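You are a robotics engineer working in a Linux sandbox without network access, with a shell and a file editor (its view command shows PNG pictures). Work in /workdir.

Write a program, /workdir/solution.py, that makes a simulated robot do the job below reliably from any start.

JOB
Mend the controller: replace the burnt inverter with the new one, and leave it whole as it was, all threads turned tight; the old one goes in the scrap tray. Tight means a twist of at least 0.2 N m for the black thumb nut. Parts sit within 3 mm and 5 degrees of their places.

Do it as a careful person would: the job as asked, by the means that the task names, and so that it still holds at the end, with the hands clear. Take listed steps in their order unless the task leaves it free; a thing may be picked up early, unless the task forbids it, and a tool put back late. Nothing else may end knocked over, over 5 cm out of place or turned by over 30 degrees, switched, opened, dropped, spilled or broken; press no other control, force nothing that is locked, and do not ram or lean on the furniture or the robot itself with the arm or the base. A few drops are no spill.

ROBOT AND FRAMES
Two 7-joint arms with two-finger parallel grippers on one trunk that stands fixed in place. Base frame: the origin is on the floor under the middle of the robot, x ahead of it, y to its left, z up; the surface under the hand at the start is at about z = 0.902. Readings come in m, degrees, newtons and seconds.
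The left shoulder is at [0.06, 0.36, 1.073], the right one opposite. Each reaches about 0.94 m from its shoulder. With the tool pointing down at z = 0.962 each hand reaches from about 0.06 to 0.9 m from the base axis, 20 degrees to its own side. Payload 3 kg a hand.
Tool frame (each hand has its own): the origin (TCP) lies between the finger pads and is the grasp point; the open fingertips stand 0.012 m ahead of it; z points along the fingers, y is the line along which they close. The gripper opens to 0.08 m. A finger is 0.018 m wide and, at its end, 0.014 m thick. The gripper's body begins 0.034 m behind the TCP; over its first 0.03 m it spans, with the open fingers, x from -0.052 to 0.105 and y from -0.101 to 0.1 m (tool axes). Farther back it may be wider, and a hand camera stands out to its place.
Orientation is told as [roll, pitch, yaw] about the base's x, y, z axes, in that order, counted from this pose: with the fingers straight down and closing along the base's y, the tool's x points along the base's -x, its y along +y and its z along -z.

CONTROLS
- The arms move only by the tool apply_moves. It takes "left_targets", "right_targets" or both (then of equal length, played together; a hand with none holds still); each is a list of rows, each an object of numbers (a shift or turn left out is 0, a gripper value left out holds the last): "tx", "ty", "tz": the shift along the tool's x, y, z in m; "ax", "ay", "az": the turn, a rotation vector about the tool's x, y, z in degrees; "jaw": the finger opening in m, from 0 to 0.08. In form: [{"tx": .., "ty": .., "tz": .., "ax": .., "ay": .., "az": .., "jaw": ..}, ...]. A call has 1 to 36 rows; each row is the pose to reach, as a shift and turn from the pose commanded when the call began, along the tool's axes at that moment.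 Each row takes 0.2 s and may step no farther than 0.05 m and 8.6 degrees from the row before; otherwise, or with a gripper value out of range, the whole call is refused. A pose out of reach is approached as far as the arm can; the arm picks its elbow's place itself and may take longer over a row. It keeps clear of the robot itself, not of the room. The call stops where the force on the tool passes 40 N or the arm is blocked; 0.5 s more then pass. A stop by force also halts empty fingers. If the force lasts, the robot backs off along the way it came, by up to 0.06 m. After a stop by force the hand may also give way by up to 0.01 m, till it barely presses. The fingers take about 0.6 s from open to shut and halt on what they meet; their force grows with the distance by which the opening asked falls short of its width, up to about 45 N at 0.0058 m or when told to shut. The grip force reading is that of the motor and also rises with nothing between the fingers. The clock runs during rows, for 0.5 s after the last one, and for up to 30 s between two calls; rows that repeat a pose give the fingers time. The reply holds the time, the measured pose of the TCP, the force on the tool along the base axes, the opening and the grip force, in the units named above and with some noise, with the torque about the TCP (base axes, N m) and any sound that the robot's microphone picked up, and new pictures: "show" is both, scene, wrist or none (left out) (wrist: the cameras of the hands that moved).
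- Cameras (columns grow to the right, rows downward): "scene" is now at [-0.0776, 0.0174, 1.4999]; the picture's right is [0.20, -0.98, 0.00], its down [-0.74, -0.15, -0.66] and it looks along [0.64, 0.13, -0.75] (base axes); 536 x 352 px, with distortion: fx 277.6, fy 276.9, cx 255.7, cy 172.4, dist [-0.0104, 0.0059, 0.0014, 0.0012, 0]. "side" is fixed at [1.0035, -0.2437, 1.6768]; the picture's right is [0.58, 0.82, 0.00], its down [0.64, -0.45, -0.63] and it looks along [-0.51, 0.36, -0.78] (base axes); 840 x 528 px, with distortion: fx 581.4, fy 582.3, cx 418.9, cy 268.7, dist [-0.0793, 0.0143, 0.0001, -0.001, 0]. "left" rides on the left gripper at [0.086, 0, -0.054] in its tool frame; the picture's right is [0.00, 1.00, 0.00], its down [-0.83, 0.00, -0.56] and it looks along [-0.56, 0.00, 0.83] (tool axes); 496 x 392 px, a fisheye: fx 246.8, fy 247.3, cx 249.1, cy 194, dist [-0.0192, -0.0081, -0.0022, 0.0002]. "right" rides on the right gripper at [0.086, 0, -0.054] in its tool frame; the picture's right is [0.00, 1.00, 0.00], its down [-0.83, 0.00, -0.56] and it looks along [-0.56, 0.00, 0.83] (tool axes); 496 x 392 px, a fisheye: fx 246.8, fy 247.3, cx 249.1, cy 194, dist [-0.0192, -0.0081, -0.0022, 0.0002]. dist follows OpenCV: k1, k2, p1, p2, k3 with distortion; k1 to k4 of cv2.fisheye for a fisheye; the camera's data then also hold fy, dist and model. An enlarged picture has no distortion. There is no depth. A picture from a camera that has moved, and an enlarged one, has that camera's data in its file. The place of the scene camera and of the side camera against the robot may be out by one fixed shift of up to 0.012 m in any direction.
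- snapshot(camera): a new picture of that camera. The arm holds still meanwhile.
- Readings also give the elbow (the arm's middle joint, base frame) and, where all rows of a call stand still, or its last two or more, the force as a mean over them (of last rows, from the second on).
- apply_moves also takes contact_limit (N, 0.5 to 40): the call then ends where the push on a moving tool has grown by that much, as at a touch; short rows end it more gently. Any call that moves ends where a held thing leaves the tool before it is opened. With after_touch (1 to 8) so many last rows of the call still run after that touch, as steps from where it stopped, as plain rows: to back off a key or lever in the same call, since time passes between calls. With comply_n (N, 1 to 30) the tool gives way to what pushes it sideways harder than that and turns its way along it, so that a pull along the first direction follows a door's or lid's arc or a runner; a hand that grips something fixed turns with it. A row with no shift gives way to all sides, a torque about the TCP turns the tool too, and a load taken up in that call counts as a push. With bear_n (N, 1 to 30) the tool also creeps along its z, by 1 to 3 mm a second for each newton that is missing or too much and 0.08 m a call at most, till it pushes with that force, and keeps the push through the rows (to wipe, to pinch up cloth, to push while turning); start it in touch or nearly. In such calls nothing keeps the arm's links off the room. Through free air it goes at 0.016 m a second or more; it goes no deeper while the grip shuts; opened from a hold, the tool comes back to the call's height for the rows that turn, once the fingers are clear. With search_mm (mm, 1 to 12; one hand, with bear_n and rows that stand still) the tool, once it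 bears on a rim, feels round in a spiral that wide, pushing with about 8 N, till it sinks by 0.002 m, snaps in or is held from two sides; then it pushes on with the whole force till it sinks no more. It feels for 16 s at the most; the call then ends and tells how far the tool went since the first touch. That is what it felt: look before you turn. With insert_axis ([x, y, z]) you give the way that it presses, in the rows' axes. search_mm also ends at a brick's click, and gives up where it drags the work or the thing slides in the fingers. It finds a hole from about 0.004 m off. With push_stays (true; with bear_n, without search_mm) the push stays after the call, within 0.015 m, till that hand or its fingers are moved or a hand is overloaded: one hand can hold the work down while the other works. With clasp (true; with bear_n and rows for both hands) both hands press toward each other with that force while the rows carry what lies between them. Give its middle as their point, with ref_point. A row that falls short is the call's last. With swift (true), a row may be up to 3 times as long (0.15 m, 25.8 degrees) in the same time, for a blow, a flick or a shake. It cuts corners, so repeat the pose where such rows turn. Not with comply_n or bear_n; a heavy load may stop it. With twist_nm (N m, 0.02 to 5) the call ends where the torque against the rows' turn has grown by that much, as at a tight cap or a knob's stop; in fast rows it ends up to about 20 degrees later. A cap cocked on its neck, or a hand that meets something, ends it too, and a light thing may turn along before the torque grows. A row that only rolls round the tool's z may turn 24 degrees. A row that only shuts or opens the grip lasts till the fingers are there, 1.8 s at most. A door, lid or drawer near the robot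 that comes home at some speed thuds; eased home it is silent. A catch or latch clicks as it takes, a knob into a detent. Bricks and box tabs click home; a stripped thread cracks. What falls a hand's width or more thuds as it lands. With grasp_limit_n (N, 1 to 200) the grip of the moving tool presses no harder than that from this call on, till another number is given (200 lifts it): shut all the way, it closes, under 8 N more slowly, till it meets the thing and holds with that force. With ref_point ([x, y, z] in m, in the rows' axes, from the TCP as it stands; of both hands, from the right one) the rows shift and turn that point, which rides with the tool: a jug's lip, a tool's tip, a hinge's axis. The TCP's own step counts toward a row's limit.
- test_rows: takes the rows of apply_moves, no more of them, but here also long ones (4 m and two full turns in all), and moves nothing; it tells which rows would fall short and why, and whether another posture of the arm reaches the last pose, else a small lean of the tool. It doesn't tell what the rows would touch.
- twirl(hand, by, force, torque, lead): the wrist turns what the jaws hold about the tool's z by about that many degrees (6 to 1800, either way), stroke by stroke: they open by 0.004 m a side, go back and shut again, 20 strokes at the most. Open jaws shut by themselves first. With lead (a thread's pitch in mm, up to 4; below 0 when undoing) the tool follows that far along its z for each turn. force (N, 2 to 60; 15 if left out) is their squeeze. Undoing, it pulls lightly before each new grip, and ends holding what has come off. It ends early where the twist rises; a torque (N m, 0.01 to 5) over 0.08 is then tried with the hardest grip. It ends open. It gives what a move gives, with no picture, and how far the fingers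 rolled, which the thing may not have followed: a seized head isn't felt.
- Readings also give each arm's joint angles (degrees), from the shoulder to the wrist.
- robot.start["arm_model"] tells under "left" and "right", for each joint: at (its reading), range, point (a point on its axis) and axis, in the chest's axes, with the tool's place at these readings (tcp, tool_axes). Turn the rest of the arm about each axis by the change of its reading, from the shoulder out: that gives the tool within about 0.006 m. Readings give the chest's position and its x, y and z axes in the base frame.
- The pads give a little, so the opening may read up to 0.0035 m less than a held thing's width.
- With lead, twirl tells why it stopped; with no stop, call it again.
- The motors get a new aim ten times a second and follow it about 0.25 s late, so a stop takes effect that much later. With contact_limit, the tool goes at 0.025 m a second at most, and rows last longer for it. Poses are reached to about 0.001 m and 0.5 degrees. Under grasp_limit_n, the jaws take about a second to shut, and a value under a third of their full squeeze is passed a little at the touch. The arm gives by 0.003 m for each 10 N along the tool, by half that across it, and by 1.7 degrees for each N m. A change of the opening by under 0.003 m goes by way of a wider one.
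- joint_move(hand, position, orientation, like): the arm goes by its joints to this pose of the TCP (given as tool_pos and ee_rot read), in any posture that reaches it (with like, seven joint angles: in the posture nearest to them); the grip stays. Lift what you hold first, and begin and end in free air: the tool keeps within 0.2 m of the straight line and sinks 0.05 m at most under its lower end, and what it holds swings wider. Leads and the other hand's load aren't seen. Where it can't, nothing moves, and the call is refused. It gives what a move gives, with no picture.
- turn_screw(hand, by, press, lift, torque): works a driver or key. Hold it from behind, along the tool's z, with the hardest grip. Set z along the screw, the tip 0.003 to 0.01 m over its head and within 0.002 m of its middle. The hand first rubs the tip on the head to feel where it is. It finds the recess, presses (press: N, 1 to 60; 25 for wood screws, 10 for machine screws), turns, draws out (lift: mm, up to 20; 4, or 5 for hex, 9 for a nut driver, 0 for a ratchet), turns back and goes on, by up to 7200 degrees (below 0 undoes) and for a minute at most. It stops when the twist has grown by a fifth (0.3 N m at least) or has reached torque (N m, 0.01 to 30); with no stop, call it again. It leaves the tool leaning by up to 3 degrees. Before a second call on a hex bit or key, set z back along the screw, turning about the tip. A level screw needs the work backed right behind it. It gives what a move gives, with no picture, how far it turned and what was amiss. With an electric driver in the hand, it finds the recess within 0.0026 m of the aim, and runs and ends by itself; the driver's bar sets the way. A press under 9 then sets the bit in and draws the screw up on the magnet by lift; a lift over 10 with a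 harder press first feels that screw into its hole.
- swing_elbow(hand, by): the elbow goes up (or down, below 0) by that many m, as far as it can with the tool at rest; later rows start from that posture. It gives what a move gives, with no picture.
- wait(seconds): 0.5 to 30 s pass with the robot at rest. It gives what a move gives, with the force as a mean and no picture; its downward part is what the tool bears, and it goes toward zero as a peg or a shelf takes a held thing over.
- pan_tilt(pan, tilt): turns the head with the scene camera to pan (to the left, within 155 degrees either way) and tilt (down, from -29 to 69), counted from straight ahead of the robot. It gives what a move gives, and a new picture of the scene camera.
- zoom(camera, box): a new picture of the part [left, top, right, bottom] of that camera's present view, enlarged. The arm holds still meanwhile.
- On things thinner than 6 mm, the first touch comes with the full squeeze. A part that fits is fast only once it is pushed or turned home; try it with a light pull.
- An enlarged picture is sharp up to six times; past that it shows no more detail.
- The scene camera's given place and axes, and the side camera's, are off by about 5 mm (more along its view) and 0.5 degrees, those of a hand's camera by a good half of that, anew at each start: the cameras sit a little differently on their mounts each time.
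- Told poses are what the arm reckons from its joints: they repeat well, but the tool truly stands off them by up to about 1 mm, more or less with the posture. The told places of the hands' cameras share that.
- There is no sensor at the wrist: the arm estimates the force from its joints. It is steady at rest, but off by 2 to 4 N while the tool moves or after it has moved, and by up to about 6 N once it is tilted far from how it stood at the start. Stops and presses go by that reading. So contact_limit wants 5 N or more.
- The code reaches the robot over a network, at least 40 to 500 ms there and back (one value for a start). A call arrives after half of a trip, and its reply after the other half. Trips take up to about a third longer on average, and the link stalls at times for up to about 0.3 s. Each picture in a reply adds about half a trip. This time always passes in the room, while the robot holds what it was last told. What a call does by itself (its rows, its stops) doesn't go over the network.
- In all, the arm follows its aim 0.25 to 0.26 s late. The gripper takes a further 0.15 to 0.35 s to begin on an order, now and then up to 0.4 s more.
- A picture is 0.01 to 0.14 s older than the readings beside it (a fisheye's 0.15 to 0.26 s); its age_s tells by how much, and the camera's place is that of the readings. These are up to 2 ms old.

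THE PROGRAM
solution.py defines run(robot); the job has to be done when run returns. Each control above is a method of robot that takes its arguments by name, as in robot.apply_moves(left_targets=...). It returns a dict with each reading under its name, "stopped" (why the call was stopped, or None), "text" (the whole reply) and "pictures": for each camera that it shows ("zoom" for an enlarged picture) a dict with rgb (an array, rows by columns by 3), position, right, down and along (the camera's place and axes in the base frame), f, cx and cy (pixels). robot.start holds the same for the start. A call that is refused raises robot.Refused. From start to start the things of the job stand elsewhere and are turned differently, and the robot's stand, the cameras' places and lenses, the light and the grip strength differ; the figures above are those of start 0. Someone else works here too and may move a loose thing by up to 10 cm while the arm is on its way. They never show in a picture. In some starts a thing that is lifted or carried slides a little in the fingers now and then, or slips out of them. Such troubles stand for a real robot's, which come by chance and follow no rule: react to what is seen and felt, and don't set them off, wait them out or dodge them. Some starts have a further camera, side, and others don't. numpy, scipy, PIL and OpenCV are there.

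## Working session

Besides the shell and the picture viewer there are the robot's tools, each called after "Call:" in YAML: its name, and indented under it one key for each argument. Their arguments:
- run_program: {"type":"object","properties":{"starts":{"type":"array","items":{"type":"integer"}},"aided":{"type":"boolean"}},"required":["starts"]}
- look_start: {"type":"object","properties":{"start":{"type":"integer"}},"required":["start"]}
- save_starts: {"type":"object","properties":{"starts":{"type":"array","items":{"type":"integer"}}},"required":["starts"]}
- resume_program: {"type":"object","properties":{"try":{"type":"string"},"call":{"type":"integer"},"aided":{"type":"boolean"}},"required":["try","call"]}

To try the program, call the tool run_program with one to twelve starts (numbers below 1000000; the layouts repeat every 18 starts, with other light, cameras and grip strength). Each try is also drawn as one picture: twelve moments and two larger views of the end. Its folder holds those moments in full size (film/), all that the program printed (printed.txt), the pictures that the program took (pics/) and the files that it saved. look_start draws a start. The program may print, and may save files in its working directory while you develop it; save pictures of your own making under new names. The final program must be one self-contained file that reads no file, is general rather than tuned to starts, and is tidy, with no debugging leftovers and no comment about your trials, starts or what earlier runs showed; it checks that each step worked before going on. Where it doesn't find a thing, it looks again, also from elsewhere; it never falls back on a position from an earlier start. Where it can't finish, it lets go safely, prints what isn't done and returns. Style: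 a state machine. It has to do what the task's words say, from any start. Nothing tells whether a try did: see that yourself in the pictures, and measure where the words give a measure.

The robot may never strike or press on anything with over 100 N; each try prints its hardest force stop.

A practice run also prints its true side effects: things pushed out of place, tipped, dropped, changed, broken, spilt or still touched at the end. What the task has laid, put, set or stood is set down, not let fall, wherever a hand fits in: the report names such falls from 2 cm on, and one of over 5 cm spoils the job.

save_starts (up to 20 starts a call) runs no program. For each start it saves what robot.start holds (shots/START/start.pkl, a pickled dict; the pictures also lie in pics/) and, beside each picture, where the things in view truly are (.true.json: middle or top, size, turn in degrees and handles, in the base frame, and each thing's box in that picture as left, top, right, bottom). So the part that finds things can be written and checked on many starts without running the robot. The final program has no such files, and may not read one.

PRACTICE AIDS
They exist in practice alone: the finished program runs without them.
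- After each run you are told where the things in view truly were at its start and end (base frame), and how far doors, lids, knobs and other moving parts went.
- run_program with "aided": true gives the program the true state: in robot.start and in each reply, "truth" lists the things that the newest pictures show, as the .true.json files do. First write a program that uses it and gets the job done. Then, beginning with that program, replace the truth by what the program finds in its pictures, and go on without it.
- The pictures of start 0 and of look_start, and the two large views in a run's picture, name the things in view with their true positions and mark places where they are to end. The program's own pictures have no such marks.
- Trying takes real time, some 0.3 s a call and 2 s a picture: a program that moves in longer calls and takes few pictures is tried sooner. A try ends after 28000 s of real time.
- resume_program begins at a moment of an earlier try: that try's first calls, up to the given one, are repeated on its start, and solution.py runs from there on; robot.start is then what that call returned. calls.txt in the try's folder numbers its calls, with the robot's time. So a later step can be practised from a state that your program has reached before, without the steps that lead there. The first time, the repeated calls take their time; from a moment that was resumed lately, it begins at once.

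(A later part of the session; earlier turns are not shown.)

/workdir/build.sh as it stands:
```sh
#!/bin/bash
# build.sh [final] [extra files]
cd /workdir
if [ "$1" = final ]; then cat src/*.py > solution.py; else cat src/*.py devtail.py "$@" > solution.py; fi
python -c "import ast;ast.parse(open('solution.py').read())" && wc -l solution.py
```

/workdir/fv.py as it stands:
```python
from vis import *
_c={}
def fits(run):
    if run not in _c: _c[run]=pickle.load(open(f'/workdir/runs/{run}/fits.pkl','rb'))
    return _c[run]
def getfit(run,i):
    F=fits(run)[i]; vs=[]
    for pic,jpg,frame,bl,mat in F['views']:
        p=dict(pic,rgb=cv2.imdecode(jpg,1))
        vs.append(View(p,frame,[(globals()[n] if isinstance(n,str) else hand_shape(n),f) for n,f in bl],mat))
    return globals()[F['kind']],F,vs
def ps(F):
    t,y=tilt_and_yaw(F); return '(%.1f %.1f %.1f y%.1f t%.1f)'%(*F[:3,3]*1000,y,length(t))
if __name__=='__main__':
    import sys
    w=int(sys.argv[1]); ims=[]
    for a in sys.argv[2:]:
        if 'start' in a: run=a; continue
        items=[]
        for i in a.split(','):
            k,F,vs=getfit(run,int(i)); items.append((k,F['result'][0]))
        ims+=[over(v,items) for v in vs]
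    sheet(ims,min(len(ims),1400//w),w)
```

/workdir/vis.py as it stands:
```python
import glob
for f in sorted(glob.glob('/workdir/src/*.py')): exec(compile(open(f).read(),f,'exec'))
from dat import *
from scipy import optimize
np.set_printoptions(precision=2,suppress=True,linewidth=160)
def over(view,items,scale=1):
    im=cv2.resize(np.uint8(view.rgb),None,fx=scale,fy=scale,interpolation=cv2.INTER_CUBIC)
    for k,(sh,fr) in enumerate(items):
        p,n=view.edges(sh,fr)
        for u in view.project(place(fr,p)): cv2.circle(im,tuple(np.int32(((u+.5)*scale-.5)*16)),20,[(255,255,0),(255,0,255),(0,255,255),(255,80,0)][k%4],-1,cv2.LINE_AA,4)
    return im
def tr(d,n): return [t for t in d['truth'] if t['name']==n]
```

Call:
run_program:
  starts: [324,325,326,327,328,329,330,331,332,333,334,335]

```text
start 324: the program ran to its end; ended at 1079 s after 537 calls; force stops 0; side effects: none; picture: runs/050_start324/film.png
truly, at the start (base frame, m): motor controller base middle [0.6, 0.05, 0.95], turned -98.0 degrees; inverter middle [0.696, 0.091, 0.923], turned -119.0 degrees; blue controller cover middle [0.6, 0.05, 0.953], turned -98.0 degrees; black thumb nut middle [0.608, 0.11, 0.987], turned -98.0 degrees; black thumb nut middle [0.592, -0.009, 0.987], turned -98.0 degrees; scrap top [0.707, -0.143, 0.906], turned 160.0 degrees; scrap tray middle [0.707, -0.143, 0.919], turned 160.0 degrees; spares holder middle [0.7, 0.19, 0.909], turned -90.0 degrees; parts scale middle [0.698, -0.45, 0.911], turned -90.0 degrees; parts scale tare button middle [0.612, -0.505, 0.921], slid to -0.0 (shut 0.0, open 0.002)
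truly, at the end (base frame, m): motor controller base middle [0.6, 0.049, 0.95], turned -99.0 degrees; inverter middle [0.597, 0.029, 0.949], turned -99.0 degrees; blue controller cover middle [0.601, 0.048, 0.953], turned -99.0 degrees; black thumb nut middle [0.61, 0.108, 0.987], turned 39.0 degrees; black thumb nut middle [0.591, -0.01, 0.987], turned 138.0 degrees; burnt inverter middle [0.707, -0.142, 0.927], turned -90.0 degrees; scrap top [0.707, -0.143, 0.906], turned 160.0 degrees; parts scale tare button middle [0.612, -0.505, 0.921], slid to -0.0 (shut 0.0, open 0.002); parts scale middle [0.698, -0.45, 0.911], turned -90.0 degrees; spares holder middle [0.7, 0.19, 0.909], turned -90.0 degrees; scrap tray middle [0.707, -0.143, 0.919], turned 160.0 degrees
truly, parts that move: parts scale tare button slides from 0 (shut) to 2 (open) mm: -0 at the start, -0 to -0 on the way, -0 at the end; left rework bench drawer slides from 0 (shut) to 415 (open) mm: 0 at the start, 0 to 0 on the way, 0 at the end
The controller is mended.

start 325: the program ran to its end; ended at 1449 s after 693 calls; force stops 0; side effects: none; picture: runs/050_start325/film.png
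truly, at the start (base frame, m): motor controller base middle [0.672, 0.001, 0.95], turned -125.0 degrees; inverter middle [0.74, 0.14, 0.923], turned -100.0 degrees; blue controller cover middle [0.672, 0.001, 0.953], turned -125.0 degrees; black thumb nut middle [0.706, 0.05, 0.987], turned -125.0 degrees; black thumb nut middle [0.638, -0.048, 0.987], turned -125.0 degrees; scrap top [0.71, -0.215, 0.906], turned -90.0 degrees; spares holder middle [0.7, 0.19, 0.909], turned -90.0 degrees; scrap tray middle [0.71, -0.215, 0.919], turned -90.0 degrees; safety goggles middle [0.898, 0.15, 0.939], turned -70.0 degrees; parts scale tare button middle [0.612, -0.505, 0.921], slid to -0.0 (shut 0.0, open 0.002)
truly, at the end (base frame, m): motor controller base middle [0.66, 0.0, 0.95], turned -130.0 degrees; inverter middle [0.673, 0.016, 0.949], turned -130.0 degrees; inverter middle [0.648, -0.015, 0.949], turned -130.0 degrees; blue controller cover middle [0.66, 0.001, 0.953], turned -130.0 degrees; black thumb nut middle [0.699, 0.046, 0.987], turned -74.0 degrees; black thumb nut middle [0.622, -0.046, 0.987], turned -19.0 degrees; burnt inverter middle [0.711, -0.195, 0.927], turned -120.0 degrees; scrap top [0.71, -0.215, 0.906], turned -90.0 degrees; parts scale tare button middle [0.612, -0.505, 0.921], slid to -0.0 (shut 0.0, open 0.002); parts scale middle [0.698, -0.45, 0.911], turned -90.0 degrees; scrap tray middle [0.71, -0.215, 0.919], turned -90.0 degrees; spares holder middle [0.7, 0.19, 0.909], turned -90.0 degrees
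truly, parts that move: parts scale tare button slides from 0 (shut) to 2 (open) mm: -0 at the start, -0 to -0 on the way, -0 at the end; left rework bench drawer slides from 0 (shut) to 415 (open) mm: 0 at the start, 0 to 0 on the way, 0 at the end
plug the new inverter in: the new inverter is not where it was
The controller is mended.

start 326: the program ran to its end; ended at 1752 s after 627 calls; force stops 0; side effects: none; picture: runs/050_start326/film.png
truly, at the start (base frame, m): motor controller base middle [0.643, 0.003, 0.95], turned -79.0 degrees; inverter middle [0.822, -0.002, 0.923], turned -25.0 degrees; blue controller cover middle [0.643, 0.003, 0.953], turned -79.0 degrees; black thumb nut middle [0.631, 0.062, 0.987], turned -79.0 degrees; black thumb nut middle [0.654, -0.056, 0.987], turned -79.0 degrees; scrap top [0.71, -0.215, 0.906], turned -90.0 degrees; spares holder middle [0.7, 0.19, 0.909], turned -90.0 degrees; scrap tray middle [0.71, -0.215, 0.919], turned -90.0 degrees; parts scale middle [0.698, -0.45, 0.911], turned -90.0 degrees; safety goggles middle [0.898, 0.15, 0.939], turned -70.0 degrees; parts scale tare button middle [0.612, -0.505, 0.921], slid to -0.0 (shut 0.0, open 0.002); left rework bench drawer middle [0.696, -0.071, 0.778], slid to 0.0 (shut 0.0, open 0.415)
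truly, at the end (base frame, m): motor controller base middle [0.605, -0.024, 0.95], turned -62.0 degrees; inverter middle [0.595, -0.007, 0.949], turned -62.0 degrees; inverter middle [0.842, -0.009, 0.91], turned -52.0 degrees; blue controller cover middle [0.59, -0.26, 0.929], turned -90.0 degrees; black thumb nut middle [0.59, 0.2, 0.909], turned 120.0 degrees; black thumb nut middle [0.559, -0.1, 0.909], turned -30.0 degrees; burnt inverter middle [0.711, -0.195, 0.927], turned -90.0 degrees; scrap top [0.71, -0.215, 0.906], turned -90.0 degrees; parts scale tare button middle [0.612, -0.505, 0.921], slid to -0.0 (shut 0.0, open 0.002); parts scale middle [0.698, -0.45, 0.911], turned -90.0 degrees; scrap tray middle [0.71, -0.215, 0.919], turned -90.0 degrees; spares holder middle [0.7, 0.19, 0.909], turned -90.0 degrees
truly, parts that move: parts scale tare button slides from 0 (shut) to 2 (open) mm: -0 at the start, -0 to -0 on the way, -0 at the end; left rework bench drawer slides from 0 (shut) to 415 (open) mm: 0 at the start, 0 to 0 on the way, 0 at the end
plug the new inverter in: the new inverter slipped out of the fingers
plug the new inverter in: the new inverter cannot be gripped as it must be
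plug the new inverter in: the left hand met something on its way down
plug the new inverter in: the left hand met something on its way down
plug the new inverter in: the left hand met something on its way down
plug the new inverter in: the left hand met something on its way down
plug the new inverter in: the left hand met something on its way down
Not done: plug the new inverter in; put the cover on; do the nuts up tight; leave the controller in its place

start 327: the program ran to its end; ended at 1143 s after 570 calls; force stops 0; side effects: none; picture: runs/050_start327/film.png
truly, at the start (base frame, m): motor controller base middle [0.645, 0.021, 0.95], turned -88.0 degrees; inverter middle [0.748, 0.122, 0.923], turned 38.0 degrees; blue controller cover middle [0.645, 0.021, 0.953], turned -88.0 degrees; black thumb nut middle [0.643, 0.08, 0.987], turned -88.0 degrees; black thumb nut middle [0.648, -0.039, 0.987], turned -88.0 degrees; scrap top [0.71, -0.215, 0.906], turned -90.0 degrees; spares holder middle [0.7, 0.19, 0.909], turned -90.0 degrees; scrap tray middle [0.71, -0.215, 0.919], turned -90.0 degrees; safety goggles middle [0.898, 0.15, 0.939], turned -70.0 degrees
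truly, at the end (base frame, m): motor controller base middle [0.645, 0.021, 0.95], turned -89.0 degrees; inverter middle [0.646, 0.0, 0.949], turned -89.0 degrees; blue controller cover middle [0.645, 0.02, 0.953], turned -89.0 degrees; black thumb nut middle [0.644, 0.08, 0.987], turned 76.0 degrees; black thumb nut middle [0.646, -0.039, 0.987], turned 95.0 degrees; burnt inverter middle [0.71, -0.195, 0.927], turned -89.0 degrees; scrap top [0.71, -0.215, 0.906], turned -90.0 degrees; parts scale tare button middle [0.612, -0.505, 0.921], slid to -0.0 (shut 0.0, open 0.002); parts scale middle [0.698, -0.45, 0.911], turned -90.0 degrees; scrap tray middle [0.71, -0.215, 0.919], turned -90.0 degrees; spares holder middle [0.7, 0.19, 0.909], turned -90.0 degrees
truly, parts that move: parts scale tare button slides from 0 (shut) to 2 (open) mm: -0 at the start, -0 to -0 on the way, -0 at the end; left rework bench drawer slides from 0 (shut) to 415 (open) mm: 0 at the start, 0 to 0 on the way, 0 at the end
do the nuts up tight: the thumb nut slipped out of the fingers
The controller is mended.

start 328: the program ran to its end; ended at 1155 s after 529 calls; force stops 0; side effects: none; picture: runs/050_start328/film.png
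truly, at the start (base frame, m): motor controller base middle [0.719, -0.012, 0.95], turned -94.0 degrees; inverter middle [0.593, 0.173, 0.923], turned -21.0 degrees; blue controller cover middle [0.719, -0.012, 0.953], turned -94.0 degrees; black thumb nut middle [0.723, 0.048, 0.987], turned -94.0 degrees; black thumb nut middle [0.715, -0.071, 0.987], turned -94.0 degrees; scrap top [0.71, -0.215, 0.906], turned -90.0 degrees; scrap tray middle [0.71, -0.215, 0.919], turned -90.0 degrees; parts scale tare button middle [0.612, -0.505, 0.921], slid to -0.0 (shut 0.0, open 0.002); parts scale middle [0.698, -0.45, 0.911], turned -90.0 degrees; spares holder middle [0.7, 0.19, 0.909], turned -90.0 degrees
truly, at the end (base frame, m): motor controller base middle [0.719, -0.012, 0.95], turned -93.0 degrees; inverter middle [0.718, -0.032, 0.949], turned -94.0 degrees; blue controller cover middle [0.719, -0.013, 0.953], turned -94.0 degrees; black thumb nut middle [0.723, 0.047, 0.987], turned 41.0 degrees; black thumb nut middle [0.715, -0.072, 0.987], turned -43.0 degrees; burnt inverter middle [0.71, -0.194, 0.927], turned -89.0 degrees; scrap top [0.71, -0.215, 0.906], turned -90.0 degrees; parts scale tare button middle [0.612, -0.505, 0.921], slid to -0.0 (shut 0.0, open 0.002); parts scale middle [0.698, -0.45, 0.911], turned -90.0 degrees; scrap tray middle [0.71, -0.215, 0.919], turned -90.0 degrees; spares holder middle [0.7, 0.19, 0.909], turned -90.0 degrees
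truly, parts that move: parts scale tare button slides from 0 (shut) to 2 (open) mm: -0 at the start, -0 to -0 on the way, -0 at the end; left rework bench drawer slides from 0 (shut) to 415 (open) mm: 0 at the start, 0 to 0 on the way, 0 at the end
The controller is mended.

start 329: the program ran to its end; ended at 1297 s after 556 calls; force stops 0; side effects: none; picture: runs/050_start329/film.png
truly, at the start (base frame, m): motor controller base middle [0.631, 0.109, 0.95], turned -37.0 degrees; inverter middle [0.731, 0.315, 0.923], turned 115.0 degrees; blue controller cover middle [0.631, 0.109, 0.953], turned -37.0 degrees; black thumb nut middle [0.583, 0.146, 0.987], turned -37.0 degrees; black thumb nut middle [0.678, 0.073, 0.987], turned -37.0 degrees; scrap top [0.653, -0.068, 0.906], turned 8.0 degrees; scrap tray middle [0.653, -0.068, 0.919], turned 8.0 degrees; parts scale middle [0.698, -0.4, 0.911], turned -90.0 degrees; left rework bench drawer middle [0.696, -0.021, 0.778], slid to 0.0 (shut 0.0, open 0.415); pliers middle [0.942, -0.055, 0.91], turned -60.0 degrees; parts scale tare button middle [0.612, -0.455, 0.921], slid to -0.0 (shut 0.0, open 0.002); spares holder middle [0.7, 0.24, 0.909], turned -90.0 degrees; safety goggles middle [0.898, 0.2, 0.939], turned -70.0 degrees
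truly, at the end (base frame, m): motor controller base middle [0.631, 0.112, 0.95], turned -37.0 degrees; inverter middle [0.647, 0.1, 0.949], turned -38.0 degrees; blue controller cover middle [0.632, 0.112, 0.953], turned -37.0 degrees; black thumb nut middle [0.584, 0.148, 0.987], turned 109.0 degrees; black thumb nut middle [0.679, 0.075, 0.987], turned 142.0 degrees; burnt inverter middle [0.633, -0.071, 0.927], turned -30.0 degrees; scrap top [0.653, -0.068, 0.906], turned 8.0 degrees; parts scale tare button middle [0.612, -0.455, 0.921], slid to -0.0 (shut 0.0, open 0.002); parts scale middle [0.698, -0.4, 0.911], turned -90.0 degrees; spares holder middle [0.7, 0.24, 0.909], turned -90.0 degrees
truly, parts that move: left rework bench drawer slides from 0 (shut) to 415 (open) mm: 0 at the start, 0 to 0 on the way, 0 at the end; parts scale tare button slides from 0 (shut) to 2 (open) mm: -0 at the start, -0 to -0 on the way, -0 at the end
The controller is mended.

start 330: the program ran to its end; ended at 1106 s after 549 calls; force stops 0; side effects: none; picture: runs/050_start330/film.png
truly, at the start (base frame, m): motor controller base middle [0.692, 0.047, 0.95], turned -92.0 degrees; inverter middle [0.781, -0.02, 0.923], turned -23.0 degrees; blue controller cover middle [0.692, 0.047, 0.953], turned -92.0 degrees; black thumb nut middle [0.694, 0.107, 0.987], turned -92.0 degrees; black thumb nut middle [0.689, -0.013, 0.987], turned -92.0 degrees; scrap top [0.71, -0.165, 0.906], turned -90.0 degrees; spares holder middle [0.7, 0.24, 0.909], turned -90.0 degrees; parts scale tare button middle [0.612, -0.455, 0.921], slid to -0.0 (shut 0.0, open 0.002); parts scale middle [0.698, -0.4, 0.911], turned -90.0 degrees; scrap tray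 middle [0.71, -0.165, 0.919], turned -90.0 degrees; safety goggles middle [0.898, 0.2, 0.939], turned -70.0 degrees
truly, at the end (base frame, m): motor controller base middle [0.692, 0.047, 0.95], turned -94.0 degrees; inverter middle [0.69, 0.027, 0.949], turned -94.0 degrees; blue controller cover middle [0.691, 0.048, 0.953], turned -94.0 degrees; black thumb nut middle [0.696, 0.107, 0.987], turned 15.0 degrees; black thumb nut middle [0.688, -0.013, 0.987], turned 44.0 degrees; burnt inverter middle [0.71, -0.145, 0.927], turned -90.0 degrees; scrap top [0.71, -0.165, 0.906], turned -90.0 degrees; parts scale tare button middle [0.612, -0.455, 0.921], slid to -0.0 (shut 0.0, open 0.002); parts scale middle [0.698, -0.4, 0.911], turned -90.0 degrees; spares holder middle [0.7, 0.24, 0.909], turned -90.0 degrees; scrap tray middle [0.71, -0.165, 0.919], turned -90.0 degrees
truly, parts that move: parts scale tare button slides from 0 (shut) to 2 (open) mm: -0 at the start, -0 to -0 on the way, -0 at the end; left rework bench drawer slides from 0 (shut) to 415 (open) mm: 0 at the start, 0 to 0 on the way, 0 at the end
The controller is mended.

start 331: the program ran to its end; ended at 1068 s after 521 calls; force stops 0; side effects: none; picture: runs/050_start331/film.png
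truly, at the start (base frame, m): motor controller base middle [0.756, 0.007, 0.95], turned -93.0 degrees; inverter middle [0.811, 0.153, 0.923], turned -34.0 degrees; blue controller cover middle [0.756, 0.007, 0.953], turned -93.0 degrees; black thumb nut middle [0.759, 0.067, 0.987], turned -93.0 degrees; black thumb nut middle [0.753, -0.053, 0.987], turned -93.0 degrees; scrap top [0.8, -0.193, 0.906], turned 8.0 degrees; scrap tray middle [0.8, -0.193, 0.919], turned 8.0 degrees; spares holder middle [0.75, 0.14, 0.909], turned -90.0 degrees; parts scale middle [0.748, -0.5, 0.911], turned -90.0 degrees; parts scale tare button middle [0.662, -0.555, 0.921], slid to -0.0 (shut 0.0, open 0.002)
truly, at the end (base frame, m): motor controller base middle [0.757, 0.007, 0.95], turned -95.0 degrees; inverter middle [0.755, -0.013, 0.949], turned -95.0 degrees; blue controller cover middle [0.758, 0.007, 0.953], turned -95.0 degrees; black thumb nut middle [0.762, 0.067, 0.987], turned -12.0 degrees; black thumb nut middle [0.752, -0.053, 0.987], turned 70.0 degrees; burnt inverter middle [0.781, -0.195, 0.927], turned -119.0 degrees; scrap top [0.8, -0.193, 0.906], turned 8.0 degrees; parts scale tare button middle [0.662, -0.555, 0.921], slid to -0.0 (shut 0.0, open 0.002); parts scale middle [0.748, -0.5, 0.911], turned -90.0 degrees
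truly, parts that move: parts scale tare button slides from 0 (shut) to 2 (open) mm: -0 at the start, -0 to -0 on the way, -0 at the end; left rework bench drawer slides from 0 (shut) to 415 (open) mm: 0 at the start, 0 to 0 on the way, 0 at the end
The controller is mended.

start 332: the program ran to its end; ended at 1351 s after 657 calls; force stops 0; side effects: none; picture: runs/050_start332/film.png
truly, at the start (base frame, m): motor controller base middle [0.661, 0.049, 0.95], turned -53.0 degrees; inverter middle [0.544, 0.193, 0.923], turned -148.0 degrees; blue controller cover middle [0.661, 0.049, 0.953], turned -53.0 degrees; black thumb nut middle [0.625, 0.097, 0.987], turned -53.0 degrees; black thumb nut middle [0.697, 0.001, 0.987], turned -53.0 degrees; scrap top [0.685, -0.146, 0.906], turned 172.0 degrees; spares holder middle [0.7, 0.19, 0.909], turned -90.0 degrees; scrap tray middle [0.685, -0.146, 0.919], turned 172.0 degrees; safety goggles middle [0.898, 0.15, 0.939], turned -70.0 degrees; parts scale middle [0.698, -0.45, 0.911], turned -90.0 degrees; parts scale tare button middle [0.612, -0.505, 0.921], slid to -0.0 (shut 0.0, open 0.002)
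truly, at the end (base frame, m): motor controller base middle [0.661, 0.049, 0.95], turned -54.0 degrees; inverter middle [0.649, 0.066, 0.949], turned -54.0 degrees; inverter middle [0.673, 0.034, 0.949], turned -54.0 degrees; blue controller cover middle [0.66, 0.05, 0.953], turned -54.0 degrees; black thumb nut middle [0.626, 0.098, 0.987], turned 111.0 degrees; black thumb nut middle [0.696, 0.001, 0.987], turned 55.0 degrees; burnt inverter middle [0.663, -0.142, 0.927], turned -60.0 degrees; scrap top [0.685, -0.146, 0.906], turned 172.0 degrees; parts scale tare button middle [0.612, -0.505, 0.921], slid to -0.0 (shut 0.0, open 0.002); parts scale middle [0.698, -0.45, 0.911], turned -90.0 degrees; spares holder middle [0.7, 0.19, 0.909], turned -90.0 degrees; scrap tray middle [0.685, -0.146, 0.919], turned 172.0 degrees
truly, parts that move: parts scale tare button slides from 0 (shut) to 2 (open) mm: -0 at the start, -0 to -0 on the way, -0 at the end; left rework bench drawer slides from 0 (shut) to 415 (open) mm: 0 at the start, 0 to 0 on the way, 0 at the end
take the nuts off: the thumb nut slipped out of the fingers
put the cover on: the cover is not where it was
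The controller is mended.

start 333: the program ran to its end; ended at 1301 s after 653 calls; force stops 0; side effects: none; picture: runs/050_start333/film.png
truly, at the start (base frame, m): motor controller base middle [0.741, -0.114, 0.95], turned -91.0 degrees; inverter middle [0.659, -0.048, 0.923], turned -19.0 degrees; blue controller cover middle [0.741, -0.114, 0.953], turned -91.0 degrees; black thumb nut middle [0.742, -0.054, 0.987], turned -91.0 degrees; black thumb nut middle [0.74, -0.174, 0.987], turned -91.0 degrees; scrap top [0.76, -0.315, 0.906], turned -90.0 degrees; spares holder middle [0.75, 0.09, 0.909], turned -90.0 degrees; safety goggles middle [0.948, 0.05, 0.939], turned -70.0 degrees; scrap tray middle [0.76, -0.315, 0.919], turned -90.0 degrees
truly, at the end (base frame, m): motor controller base middle [0.741, -0.112, 0.95], turned -91.0 degrees; inverter middle [0.741, -0.092, 0.949], turned -91.0 degrees; inverter middle [0.741, -0.132, 0.949], turned -90.0 degrees; blue controller cover middle [0.741, -0.111, 0.953], turned -91.0 degrees; black thumb nut middle [0.742, -0.052, 0.987], turned -145.0 degrees; black thumb nut middle [0.74, -0.172, 0.987], turned 174.0 degrees; burnt inverter middle [0.761, -0.294, 0.927], turned -89.0 degrees; scrap top [0.76, -0.315, 0.906], turned -90.0 degrees; scrap tray middle [0.76, -0.315, 0.919], turned -90.0 degrees; parts scale tare button middle [0.662, -0.605, 0.921], slid to -0.0 (shut 0.0, open 0.002); parts scale middle [0.748, -0.55, 0.911], turned -90.0 degrees
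truly, parts that move: left rework bench drawer slides from 0 (shut) to 415 (open) mm: 0 at the start, 0 to 0 on the way, 0 at the end; parts scale tare button slides from 0 (shut) to 2 (open) mm: -0 at the start, -0 to -0 on the way, -0 at the end
take the nuts off: stopped in row 20 (right hand): the held thing left the tool; the commanded pose is now the measured one
take the cover off: the cover slipped out of the fingers
put the cover on: the cover slipped out of the fingers
The controller is mended.

start 334: the program ran to its end; ended at 1298 s after 540 calls; force stops 0; side effects: none; picture: runs/050_start334/film.png
truly, at the start (base frame, m): motor controller base middle [0.622, 0.071, 0.95], turned -103.0 degrees; inverter middle [0.798, 0.09, 0.923], turned 148.0 degrees; blue controller cover middle [0.622, 0.071, 0.953], turned -103.0 degrees; black thumb nut middle [0.636, 0.129, 0.987], turned -103.0 degrees; black thumb nut middle [0.608, 0.013, 0.987], turned -103.0 degrees; scrap top [0.71, -0.115, 0.906], turned -90.0 degrees; scrap tray middle [0.71, -0.115, 0.919], turned -90.0 degrees; parts scale middle [0.698, -0.35, 0.911], turned -90.0 degrees; parts scale tare button middle [0.612, -0.405, 0.921], slid to -0.0 (shut 0.0, open 0.002); spares holder middle [0.7, 0.29, 0.909], turned -90.0 degrees
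truly, at the end (base frame, m): motor controller base middle [0.621, 0.071, 0.95], turned -104.0 degrees; inverter middle [0.616, 0.052, 0.949], turned -104.0 degrees; blue controller cover middle [0.621, 0.071, 0.953], turned -104.0 degrees; black thumb nut middle [0.635, 0.129, 0.987], turned 9.0 degrees; black thumb nut middle [0.606, 0.013, 0.987], turned -24.0 degrees; burnt inverter middle [0.71, -0.094, 0.927], turned -90.0 degrees; scrap top [0.71, -0.115, 0.906], turned -90.0 degrees; parts scale tare button middle [0.612, -0.405, 0.921], slid to -0.0 (shut 0.0, open 0.002); parts scale middle [0.698, -0.35, 0.911], turned -90.0 degrees; spares holder middle [0.7, 0.29, 0.909], turned -90.0 degrees
truly, parts that move: parts scale tare button slides from 0 (shut) to 2 (open) mm: -0 at the start, -0 to -0 on the way, -0 at the end; left rework bench drawer slides from 0 (shut) to 415 (open) mm: 0 at the start, 0 to 0 on the way, 0 at the end
The controller is mended.

start 335: the program ran to its end; ended at 1160 s after 502 calls; force stops 0; side effects: none; picture: runs/050_start335/film.png
truly, at the start (base frame, m): motor controller base middle [0.663, -0.001, 0.95], turned -65.0 degrees; inverter middle [0.618, 0.145, 0.923], turned -121.0 degrees; blue controller cover middle [0.663, -0.001, 0.953], turned -65.0 degrees; black thumb nut middle [0.638, 0.054, 0.987], turned -65.0 degrees; black thumb nut middle [0.689, -0.055, 0.987], turned -65.0 degrees; scrap top [0.71, -0.215, 0.906], turned -90.0 degrees; spares holder middle [0.7, 0.19, 0.909], turned -90.0 degrees; scrap tray middle [0.71, -0.215, 0.919], turned -90.0 degrees; parts scale tare button middle [0.612, -0.505, 0.921], slid to -0.0 (shut 0.0, open 0.002); parts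 scale middle [0.698, -0.45, 0.911], turned -90.0 degrees; safety goggles middle [0.898, 0.15, 0.939], turned -70.0 degrees
truly, at the end (base frame, m): motor controller base middle [0.665, -0.001, 0.95], turned -66.0 degrees; inverter middle [0.673, -0.019, 0.949], turned -66.0 degrees; blue controller cover middle [0.665, 0.0, 0.953], turned -66.0 degrees; black thumb nut middle [0.64, 0.054, 0.987], turned 72.0 degrees; black thumb nut middle [0.689, -0.055, 0.987], turned -82.0 degrees; burnt inverter middle [0.71, -0.195, 0.927], turned -60.0 degrees; scrap top [0.71, -0.215, 0.906], turned -90.0 degrees; parts scale tare button middle [0.612, -0.505, 0.921], slid to -0.0 (shut 0.0, open 0.002); parts scale middle [0.698, -0.45, 0.911], turned -90.0 degrees; scrap tray middle [0.71, -0.215, 0.919], turned -90.0 degrees; spares holder middle [0.7, 0.19, 0.909], turned -90.0 degrees
truly, parts that move: parts scale tare button slides from 0 (shut) to 2 (open) mm: -0 at the start, -0 to -0 on the way, -0 at the end; left rework bench drawer slides from 0 (shut) to 415 (open) mm: 0 at the start, 0 to 0 on the way, 0 at the end
The controller is mended.
```

View /workdir/runs/050_start326/film.png

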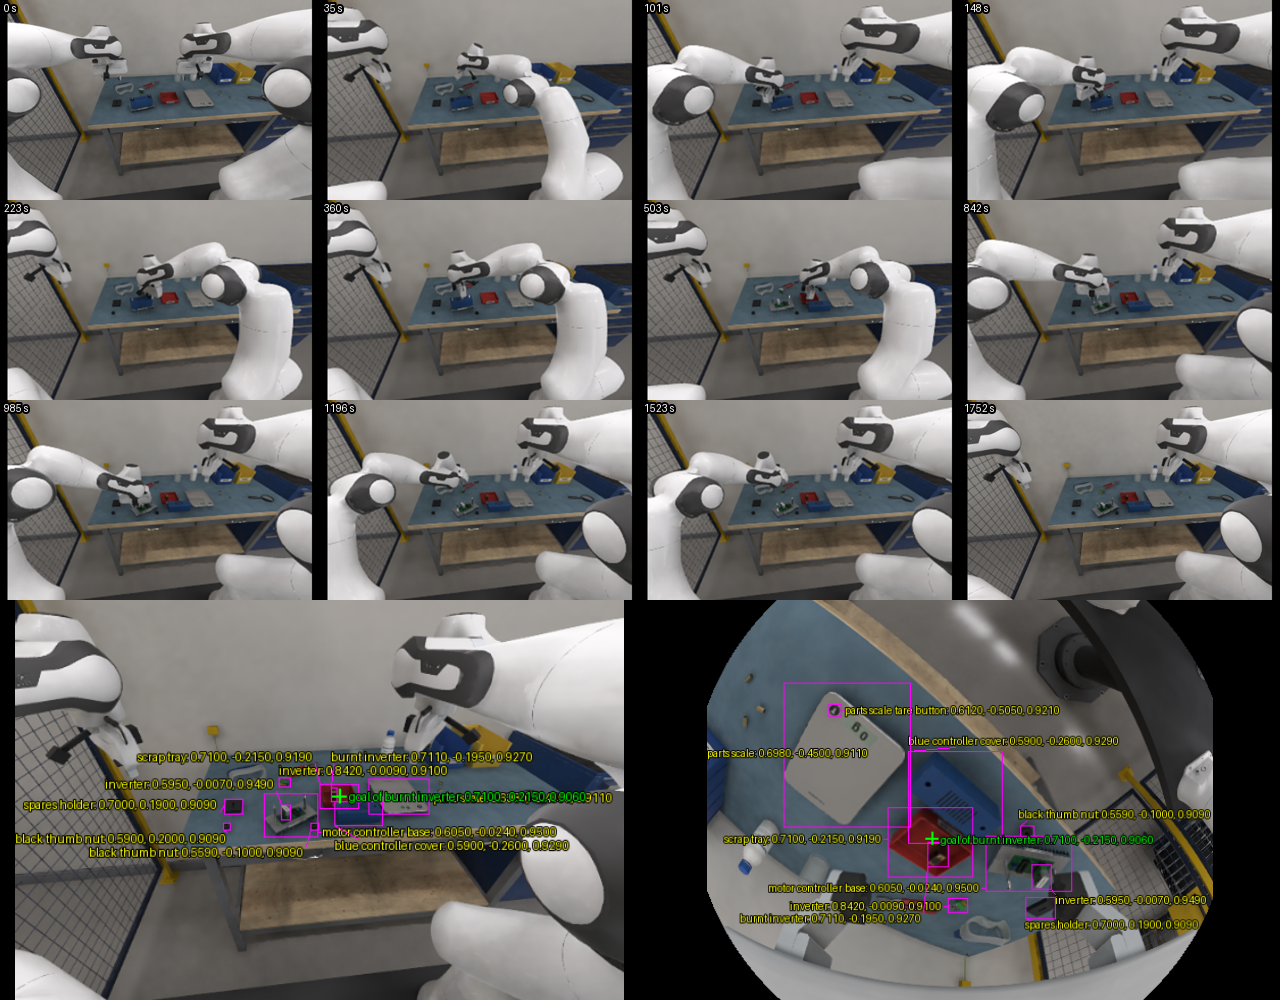

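```bash
cd /workdir && cp solution.py final_050.py; ls runs/050_start326 | head; ls runs/050_start326/pics | tail -5; wc -l runs/050_start326/calls.txt; grep -n -i "stop\|touch" runs/050_start326/calls.txt | cut -c1-220 | head -40; tail -5 runs/050_start326/calls.txt | cut -c1-300; cat mkres.py; cat res274.py; cat devtail.py
```

```text
calls.txt
film
film.png
pics
printed.txt
solution.py
674_zoom.png
678_zoom.json
678_zoom.png
680_zoom.json
680_zoom.png
627 runs/050_start326/calls.txt
623 1740.0 s apply_moves
624 1741.4 s apply_moves
625 1742.6 s apply_moves
626 1745.5 s apply_moves
627 1751.5 s apply_moves
# mkres.py RUN K INDEX -> res.py : prepare() restores the job's knowledge as at that entry of state K
import sys,pickle,base64,zlib
run,k,i=sys.argv[1],int(sys.argv[2]),int(sys.argv[3]); o=[]; h=open(f'runs/{run}/bench{k}.pkl','rb')
while True:
    try: o.append(pickle.load(h))
    except EOFError: break
S=pickle.load(open('shots/0/start.pkl','rb'))
blob=base64.b64encode(zlib.compress(pickle.dumps(o[i])))
open('res.py','w').write(f'''
import base64,zlib
_li=Link.__init__
def _li2(s,robot):
    _li(s,robot); s.readings['pictures']={{n:robot.snapshot(camera=n)['pictures'][n] for n in ('left','right')}}; s.readings.setdefault('arm_model',{S['arm_model']!r})
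Link.__init__=_li2
def prepare(job):
    B=job.bench; B.bare,B.top,B.clutter,ts=pickle.loads(zlib.decompress(base64.b64decode({blob!r})))
    for t,s in zip(B.things,ts): t.seated,t.loose_pose,t.seat=s
    job.scrapped={k}>5; job.first_pose=job.base.pose
    job.machine[State.FIND]=(job.look_round,list(State)[{k}])
''')
import base64,zlib
_li=Link.__init__
def _li2(s,robot):
    _li(s,robot); s.readings['pictures']={n:robot.snapshot(camera=n)['pictures'][n] for n in ('left','right')}; s.readings.setdefault('arm_model',{'left': {'at': [3.96, -6.36, 4.3, 105.89, 0.46, 80.45, 8.22], 'range': [[-164.0, 164.0], [-99.0, 99.0], [-164.0, 164.0], [6.0, 174.0], [-164.0, 164.0], [-33.0, 179.0], [-209.0, 119.0]], 'point': [[0.06, 0.36, 0.0], [0.06, 0.36, 0.0], [0.0251, 0.3624, 0.3141], [0.1062, 0.3506, 0.3232], [0.4945, 0.2943, 0.3408], [0.4945, 0.2943, 0.3408], [0.5816, 0.2818, 0.2338]], 'axis': [[0.0, 0.0, -1.0], [0.0691, 0.9976, 0.0], [0.1105, -0.0077, -0.9938], [0.1432, 0.9897, 0.0083], [-0.9762, 0.1399, 0.1658], [0.1419, 0.9899, 0.0003], [-0.0001, -0.0003, 1.0]], 'slides': [False, False, False, False, False, False, False], 'tcp': [0.5817, 0.2818, 0.1338], 'tool_axes': [[-1.0, -0.0012, -0.0001], [-0.0012, 1.0, 0.0003], [0.0001, 0.0003, -1.0]]}, 'right': {'at': [4.66, 5.35, 3.0, 84.31, -0.27, 90.42, 7.67], 'range': [[-164.0, 164.0], [-99.0, 99.0], [-164.0, 164.0], [6.0, 174.0], [-164.0, 164.0], [-33.0, 179.0], [-209.0, 119.0]], 'point': [[0.06, -0.36, 0.0], [0.06, -0.36, 0.0], [0.0894, -0.3576, 0.3146], [0.1708, -0.3466, 0.3069], [0.5509, -0.296, 0.3917], [0.5509, -0.296, 0.3917], [0.638, -0.2843, 0.2846]], 'axis': [[0.0, 0.0, 1.0], [-0.0813, 0.9967, 0.0], [0.093, 0.0076, 0.9956], [-0.1331, 0.9911, 0.0049], [0.9911, 0.1331, 0.006], [-0.1331, 0.9911, 0.0001], [-0.0013, -0.0001, -1.0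]], 'slides': [False, False, False, False, False, False, False], 'tcp': [0.6379, -0.2843, 0.1846], 'tool_axes': [[-1.0, 0.0004, 0.0013], [0.0004, 1.0, -0.0001], [-0.0013, -0.0001, -1.0]]}})
Link.__init__=_li2
def prepare(job):
    job.spare.seat = job.burnt.seat = SOCKETS[0]; job.sound.seat = SOCKETS[1]; job.spare.seated = job.sound.seated = True
    for t in (job.cover, *job.nuts): t.seated = False
    job.base.pose = job.first_pose = level((.719,-.012,.902), 97); job.scrapped = True
    job.machine[State.FIND] = (job.look_round, State.COVER_ON)
    job.holder.pose = level((.7,.19,.909), 90); job.tray.pose = level((.71,-.215,.919), 90)


# ======== dev only
import builtins, pickle, time, traceback
_f = open('log.txt', 'w'); _J = {}; _FITS = []
np.set_printoptions(precision=2, suppress=True, linewidth=200)
def log(*a): builtins.print('%6.1f' % _J['link'].readings['time_s'] if 'link' in _J else '', *a, file=_f, flush=True)
def print(*a): log('##', *a); builtins.print(*a)
def _ps(F):
    if F is None: return 'None'
    t, y = tilt_and_yaw(F); return '(%.1f %.1f %.1f y%.1f t%.1f)' % (*F[:3, 3] * 1000, y, length(t))
def _ts(F): return _ps(F @ FINGERS_DOWN)
_KN = {id(v): k for k, v in list(globals().items()) if isinstance(v, Kind)}
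_TN = dict(NUT='black thumb nut', COVER='blue controller cover', MODULE='inverter', BURNT='burnt inverter', TRAY='scrap tray', HOLDER='spares holder', BASE='motor controller base')
def _truth(kind, F):
    ts = [t for t in _J['link'].readings.get('truth') or [] if t['name'] == _TN.get(_KN[id(kind)])]
    if not ts or F is None: return ''
    c = F[:3, 3] + (UP * .048 if kind is BASE else 0); t = min(ts, key=lambda t: length(c - t['centre']))
    return 'err %s yaw %s tilt %s' % ((c - t['centre']) * 1000, t['yaw'], t['tilt'])
def _wrap(cls, name, after):
    f = getattr(cls, name) if cls else globals()[name]
    def g(*a, **k):
        r = f(*a, **k); after(r, *a, **k); return r
    if cls: setattr(cls, name, g)
    else: globals()[name] = g
_wrap(Link, '__init__', lambda r, s, robot: _J.update(link=s))
def _call(r, s, c, **k):
    for l in r['text'].splitlines():
        if l.startswith('heard') or 'short' in l: log('   >>', l[:160])
    if c == 'swing_elbow': log('  elbow', k['hand'], r[k['hand'] + '_elbow'], r[k['hand'] + '_joint angles'])
    if r.get('stopped'): log('   stop:', r['stopped'][:90])
_wrap(Link, 'call', _call)
def _vi(r, s, picture, *a, **k): s.pic = {k: v for k, v in picture.items() if k != 'rgb'}
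_wrap(View, '__init__', _vi)
def _bf(r, kind, guesses, views, spread):
    vs = []
    for v in views:
        if not hasattr(v, 'jpg'): v.jpg = cv2.imencode('.jpg', np.uint8(v.rgb), [cv2.IMWRITE_JPEG_QUALITY, 97, cv2.IMWRITE_JPEG_SAMPLING_FACTOR, cv2.IMWRITE_JPEG_SAMPLING_FACTOR_444])[1]
        vs.append((v.pic, v.jpg, v.frame, [(_KN.get(id(s)) or round(2 * abs(s.prisms[7].corners[:, 1]).min() * 1000), f) for s, f in v.blockers], v.mat))
    log('   fit#%d' % len(_FITS), _KN[id(kind)], 'n%d v%d' % (len(guesses), len(views)), _ps(r[0]), 'like %.2f' % r[1], _truth(kind, r[0]) if r[0][2, 3] > .5 else '')
    _FITS.append(dict(kind=_KN[id(kind)], guesses=guesses, views=vs, spread=spread, result=r, truth=_J['link'].readings.get('truth')))
_wrap(None, 'best_fit', _bf)
def _st(a): return '%s %s q%s w%.1f F%s' % (a.name[0], _ts(a.pose), a.read('joint angles').round().astype(int), a.width * 1000, a.read('wrist_force'))
for _n in ('travel', 'lower', 'seize', 'let_go', 'press'): _wrap(Arm, _n, lambda r, a, *x, _n=_n, **k: log(' ', _n, _st(a)))
_wrap(Arm, 'settle', lambda r, a, g, *x: log('  settle', (a.pose - g)[:3, 3] * 1000, '%.1f' % angle_between(a.pose, g)))
_wrap(Arm, 'move', lambda r, a, *g, **k: k.get('touch') and k['touch'] != 7 and log('  touch', r, _st(a), 'dz %.1f' % ((a.pose - g[-1])[2, 3] * 1000)))
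_wrap(Arm, 'calibrate', lambda r, a: log('  calib', a.name, '%.2f' % a.mount_match, (a.mount - a.lens.frame)[:3, 3] * 1000))
_wrap(Arm, 'measure_load', lambda r, a, *x: log('  load', r, a.load_pose[:3, 3] * 1000, _ps(a.pose @ a.load_pose), _truth(a.load.kind, a.pose @ a.load_pose)))
_wrap(Job, 'comes_free', lambda r, j, a, *x: log('  free', r))
_wrap(Arm, 'lift_elbow', lambda r, a: a.link.readings['text'].startswith('x') and log(''))
def _pl(r, a, rows, **k):
    if len(rows) == 1 and abs(rows[0]['az']) > 1:
        ts = [t for t in a.link.readings.get('truth') or [] if t['name'] == 'black thumb nut']; b = [t['yaw'] for t in a.link.readings.get('truth') or [] if 'cover' in t['name']]
        _J.setdefault('T', []).append('%.1f/%d/%.2f/%s/%s' % (a.width * 1000, a.read('wrist_force')[2], a.read('moment')[2], ts and int(min(ts, key=lambda t: length(a.pose[:3, 3] - t['centre']))['yaw']), b and int(b[0])))
_wrap(Arm, 'play', _pl)
_wrap(Job, 'tighten', lambda r, j, a, *x: log('  tighten', r, len(_J['T']), 'T%.2f' % np.mean([float(t.split('/')[2]) for t in _J['T'][:8]]), *_J.pop('T')[-9 if r else -2:]))
_wrap(Job, 'stroke', lambda r, j, a, *x: log('  stroke', _st(a)))
_wrap(None, 'likeness', lambda r, k, f, m, v: m == 1 and log('  scorch %.2f' % r))
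_wrap(None, 'reads_same_way', lambda r, *a: log('  label same', r))
def run(robot):
    t = time.process_time(); job = Job(robot)
    for k, (f, nx) in list(job.machine.items()):
        def g(k=k, f=f): pickle.dump((job.bench.bare, job.bench.top, job.bench.clutter, [(t.seated, t.loose_pose, t.seat) for t in job.bench.things]), open('bench%d.pkl' % list(State).index(k), 'ab')); log('STATE', k.value, 'cpu %.0f' % (time.process_time() - t)); f()
        job.machine[k] = (g, nx)
    try:
        if 'prepare' in globals(): prepare(job)
        job.run()
    except Exception: print(traceback.format_exc()[-900:])
    log('END cpu %.0f' % (time.process_time() - t))
    pickle.dump(_FITS, open('fits.pkl', 'wb'))
```

```bash
cd /workdir && ./build.sh && python fv.py 640 050_start326 7 8 9 10 && ls runs/050_start326/film
```

```text
1917 solution.pyTraceback (most recent call last):
  File "/workdir/fv.py", line 21, in <module>
    k,F,vs=getfit(run,int(i)); items.append((k,F['result'][0]))
           ~~~~~~^^^^^^^^^^^^
  File "/workdir/fv.py", line 7, in getfit
    F=fits(run)[i]; vs=[]
      ~~~~^^^^^
  File "/workdir/fv.py", line 4, in fits
    if run not in _c: _c[run]=pickle.load(open(f'/workdir/runs/{run}/fits.pkl','rb'))
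                                          ~~~~^^^^^^^^^^^^^^^^^^^^^^^^^^^^^^^^^^^^^^
FileNotFoundError: [Errno 2] No such file or directory: '/workdir/runs/050_start326/fits.pkl'
```

View /workdir/v/m.png

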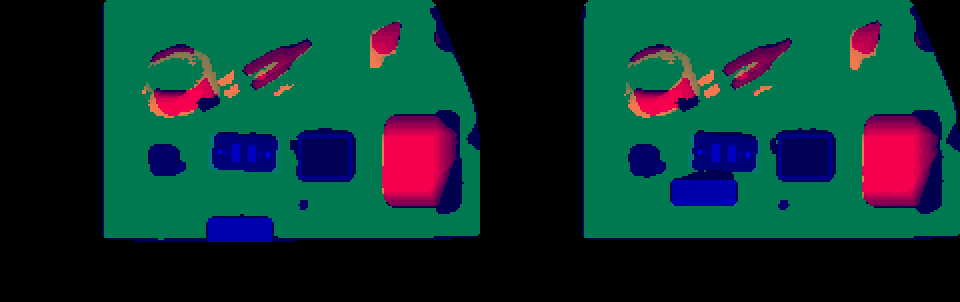

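Call:
run_program:
  starts: [326]
  aided: true

```text
start 326: the program ran to its end; ended at 1055 s after 522 calls; force stops 0; side effects: none; picture: runs/051_start326/film.png
truly, at the start (base frame, m): motor controller base middle [0.643, 0.003, 0.95], turned -79.0 degrees; inverter middle [0.822, -0.002, 0.923], turned -25.0 degrees; blue controller cover middle [0.643, 0.003, 0.953], turned -79.0 degrees; black thumb nut middle [0.631, 0.062, 0.987], turned -79.0 degrees; black thumb nut middle [0.654, -0.056, 0.987], turned -79.0 degrees; scrap top [0.71, -0.215, 0.906], turned -90.0 degrees; spares holder middle [0.7, 0.19, 0.909], turned -90.0 degrees; scrap tray middle [0.71, -0.215, 0.919], turned -90.0 degrees; parts scale middle [0.698, -0.45, 0.911], turned -90.0 degrees; safety goggles middle [0.898, 0.15, 0.939], turned -70.0 degrees; parts scale tare button middle [0.612, -0.505, 0.921], slid to -0.0 (shut 0.0, open 0.002); left rework bench drawer middle [0.696, -0.071, 0.778], slid to 0.0 (shut 0.0, open 0.415)
truly, at the end (base frame, m): motor controller base middle [0.644, 0.002, 0.95], turned -80.0 degrees; inverter middle [0.647, -0.017, 0.949], turned -81.0 degrees; blue controller cover middle [0.644, 0.003, 0.953], turned -80.0 degrees; black thumb nut middle [0.634, 0.061, 0.987], turned 92.0 degrees; black thumb nut middle [0.654, -0.057, 0.987], turned -28.0 degrees; burnt inverter middle [0.711, -0.195, 0.927], turned -90.0 degrees; scrap top [0.71, -0.215, 0.906], turned -90.0 degrees; parts scale tare button middle [0.612, -0.505, 0.921], slid to -0.0 (shut 0.0, open 0.002); parts scale middle [0.698, -0.45, 0.911], turned -90.0 degrees; scrap tray middle [0.71, -0.215, 0.919], turned -90.0 degrees; spares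 holder middle [0.7, 0.19, 0.909], turned -90.0 degrees
truly, parts that move: parts scale tare button slides from 0 (shut) to 2 (open) mm: -0 at the start, -0 to -0 on the way, -0 at the end; left rework bench drawer slides from 0 (shut) to 415 (open) mm: 0 at the start, 0 to 0 on the way, 0 at the end
The controller is mended.
```

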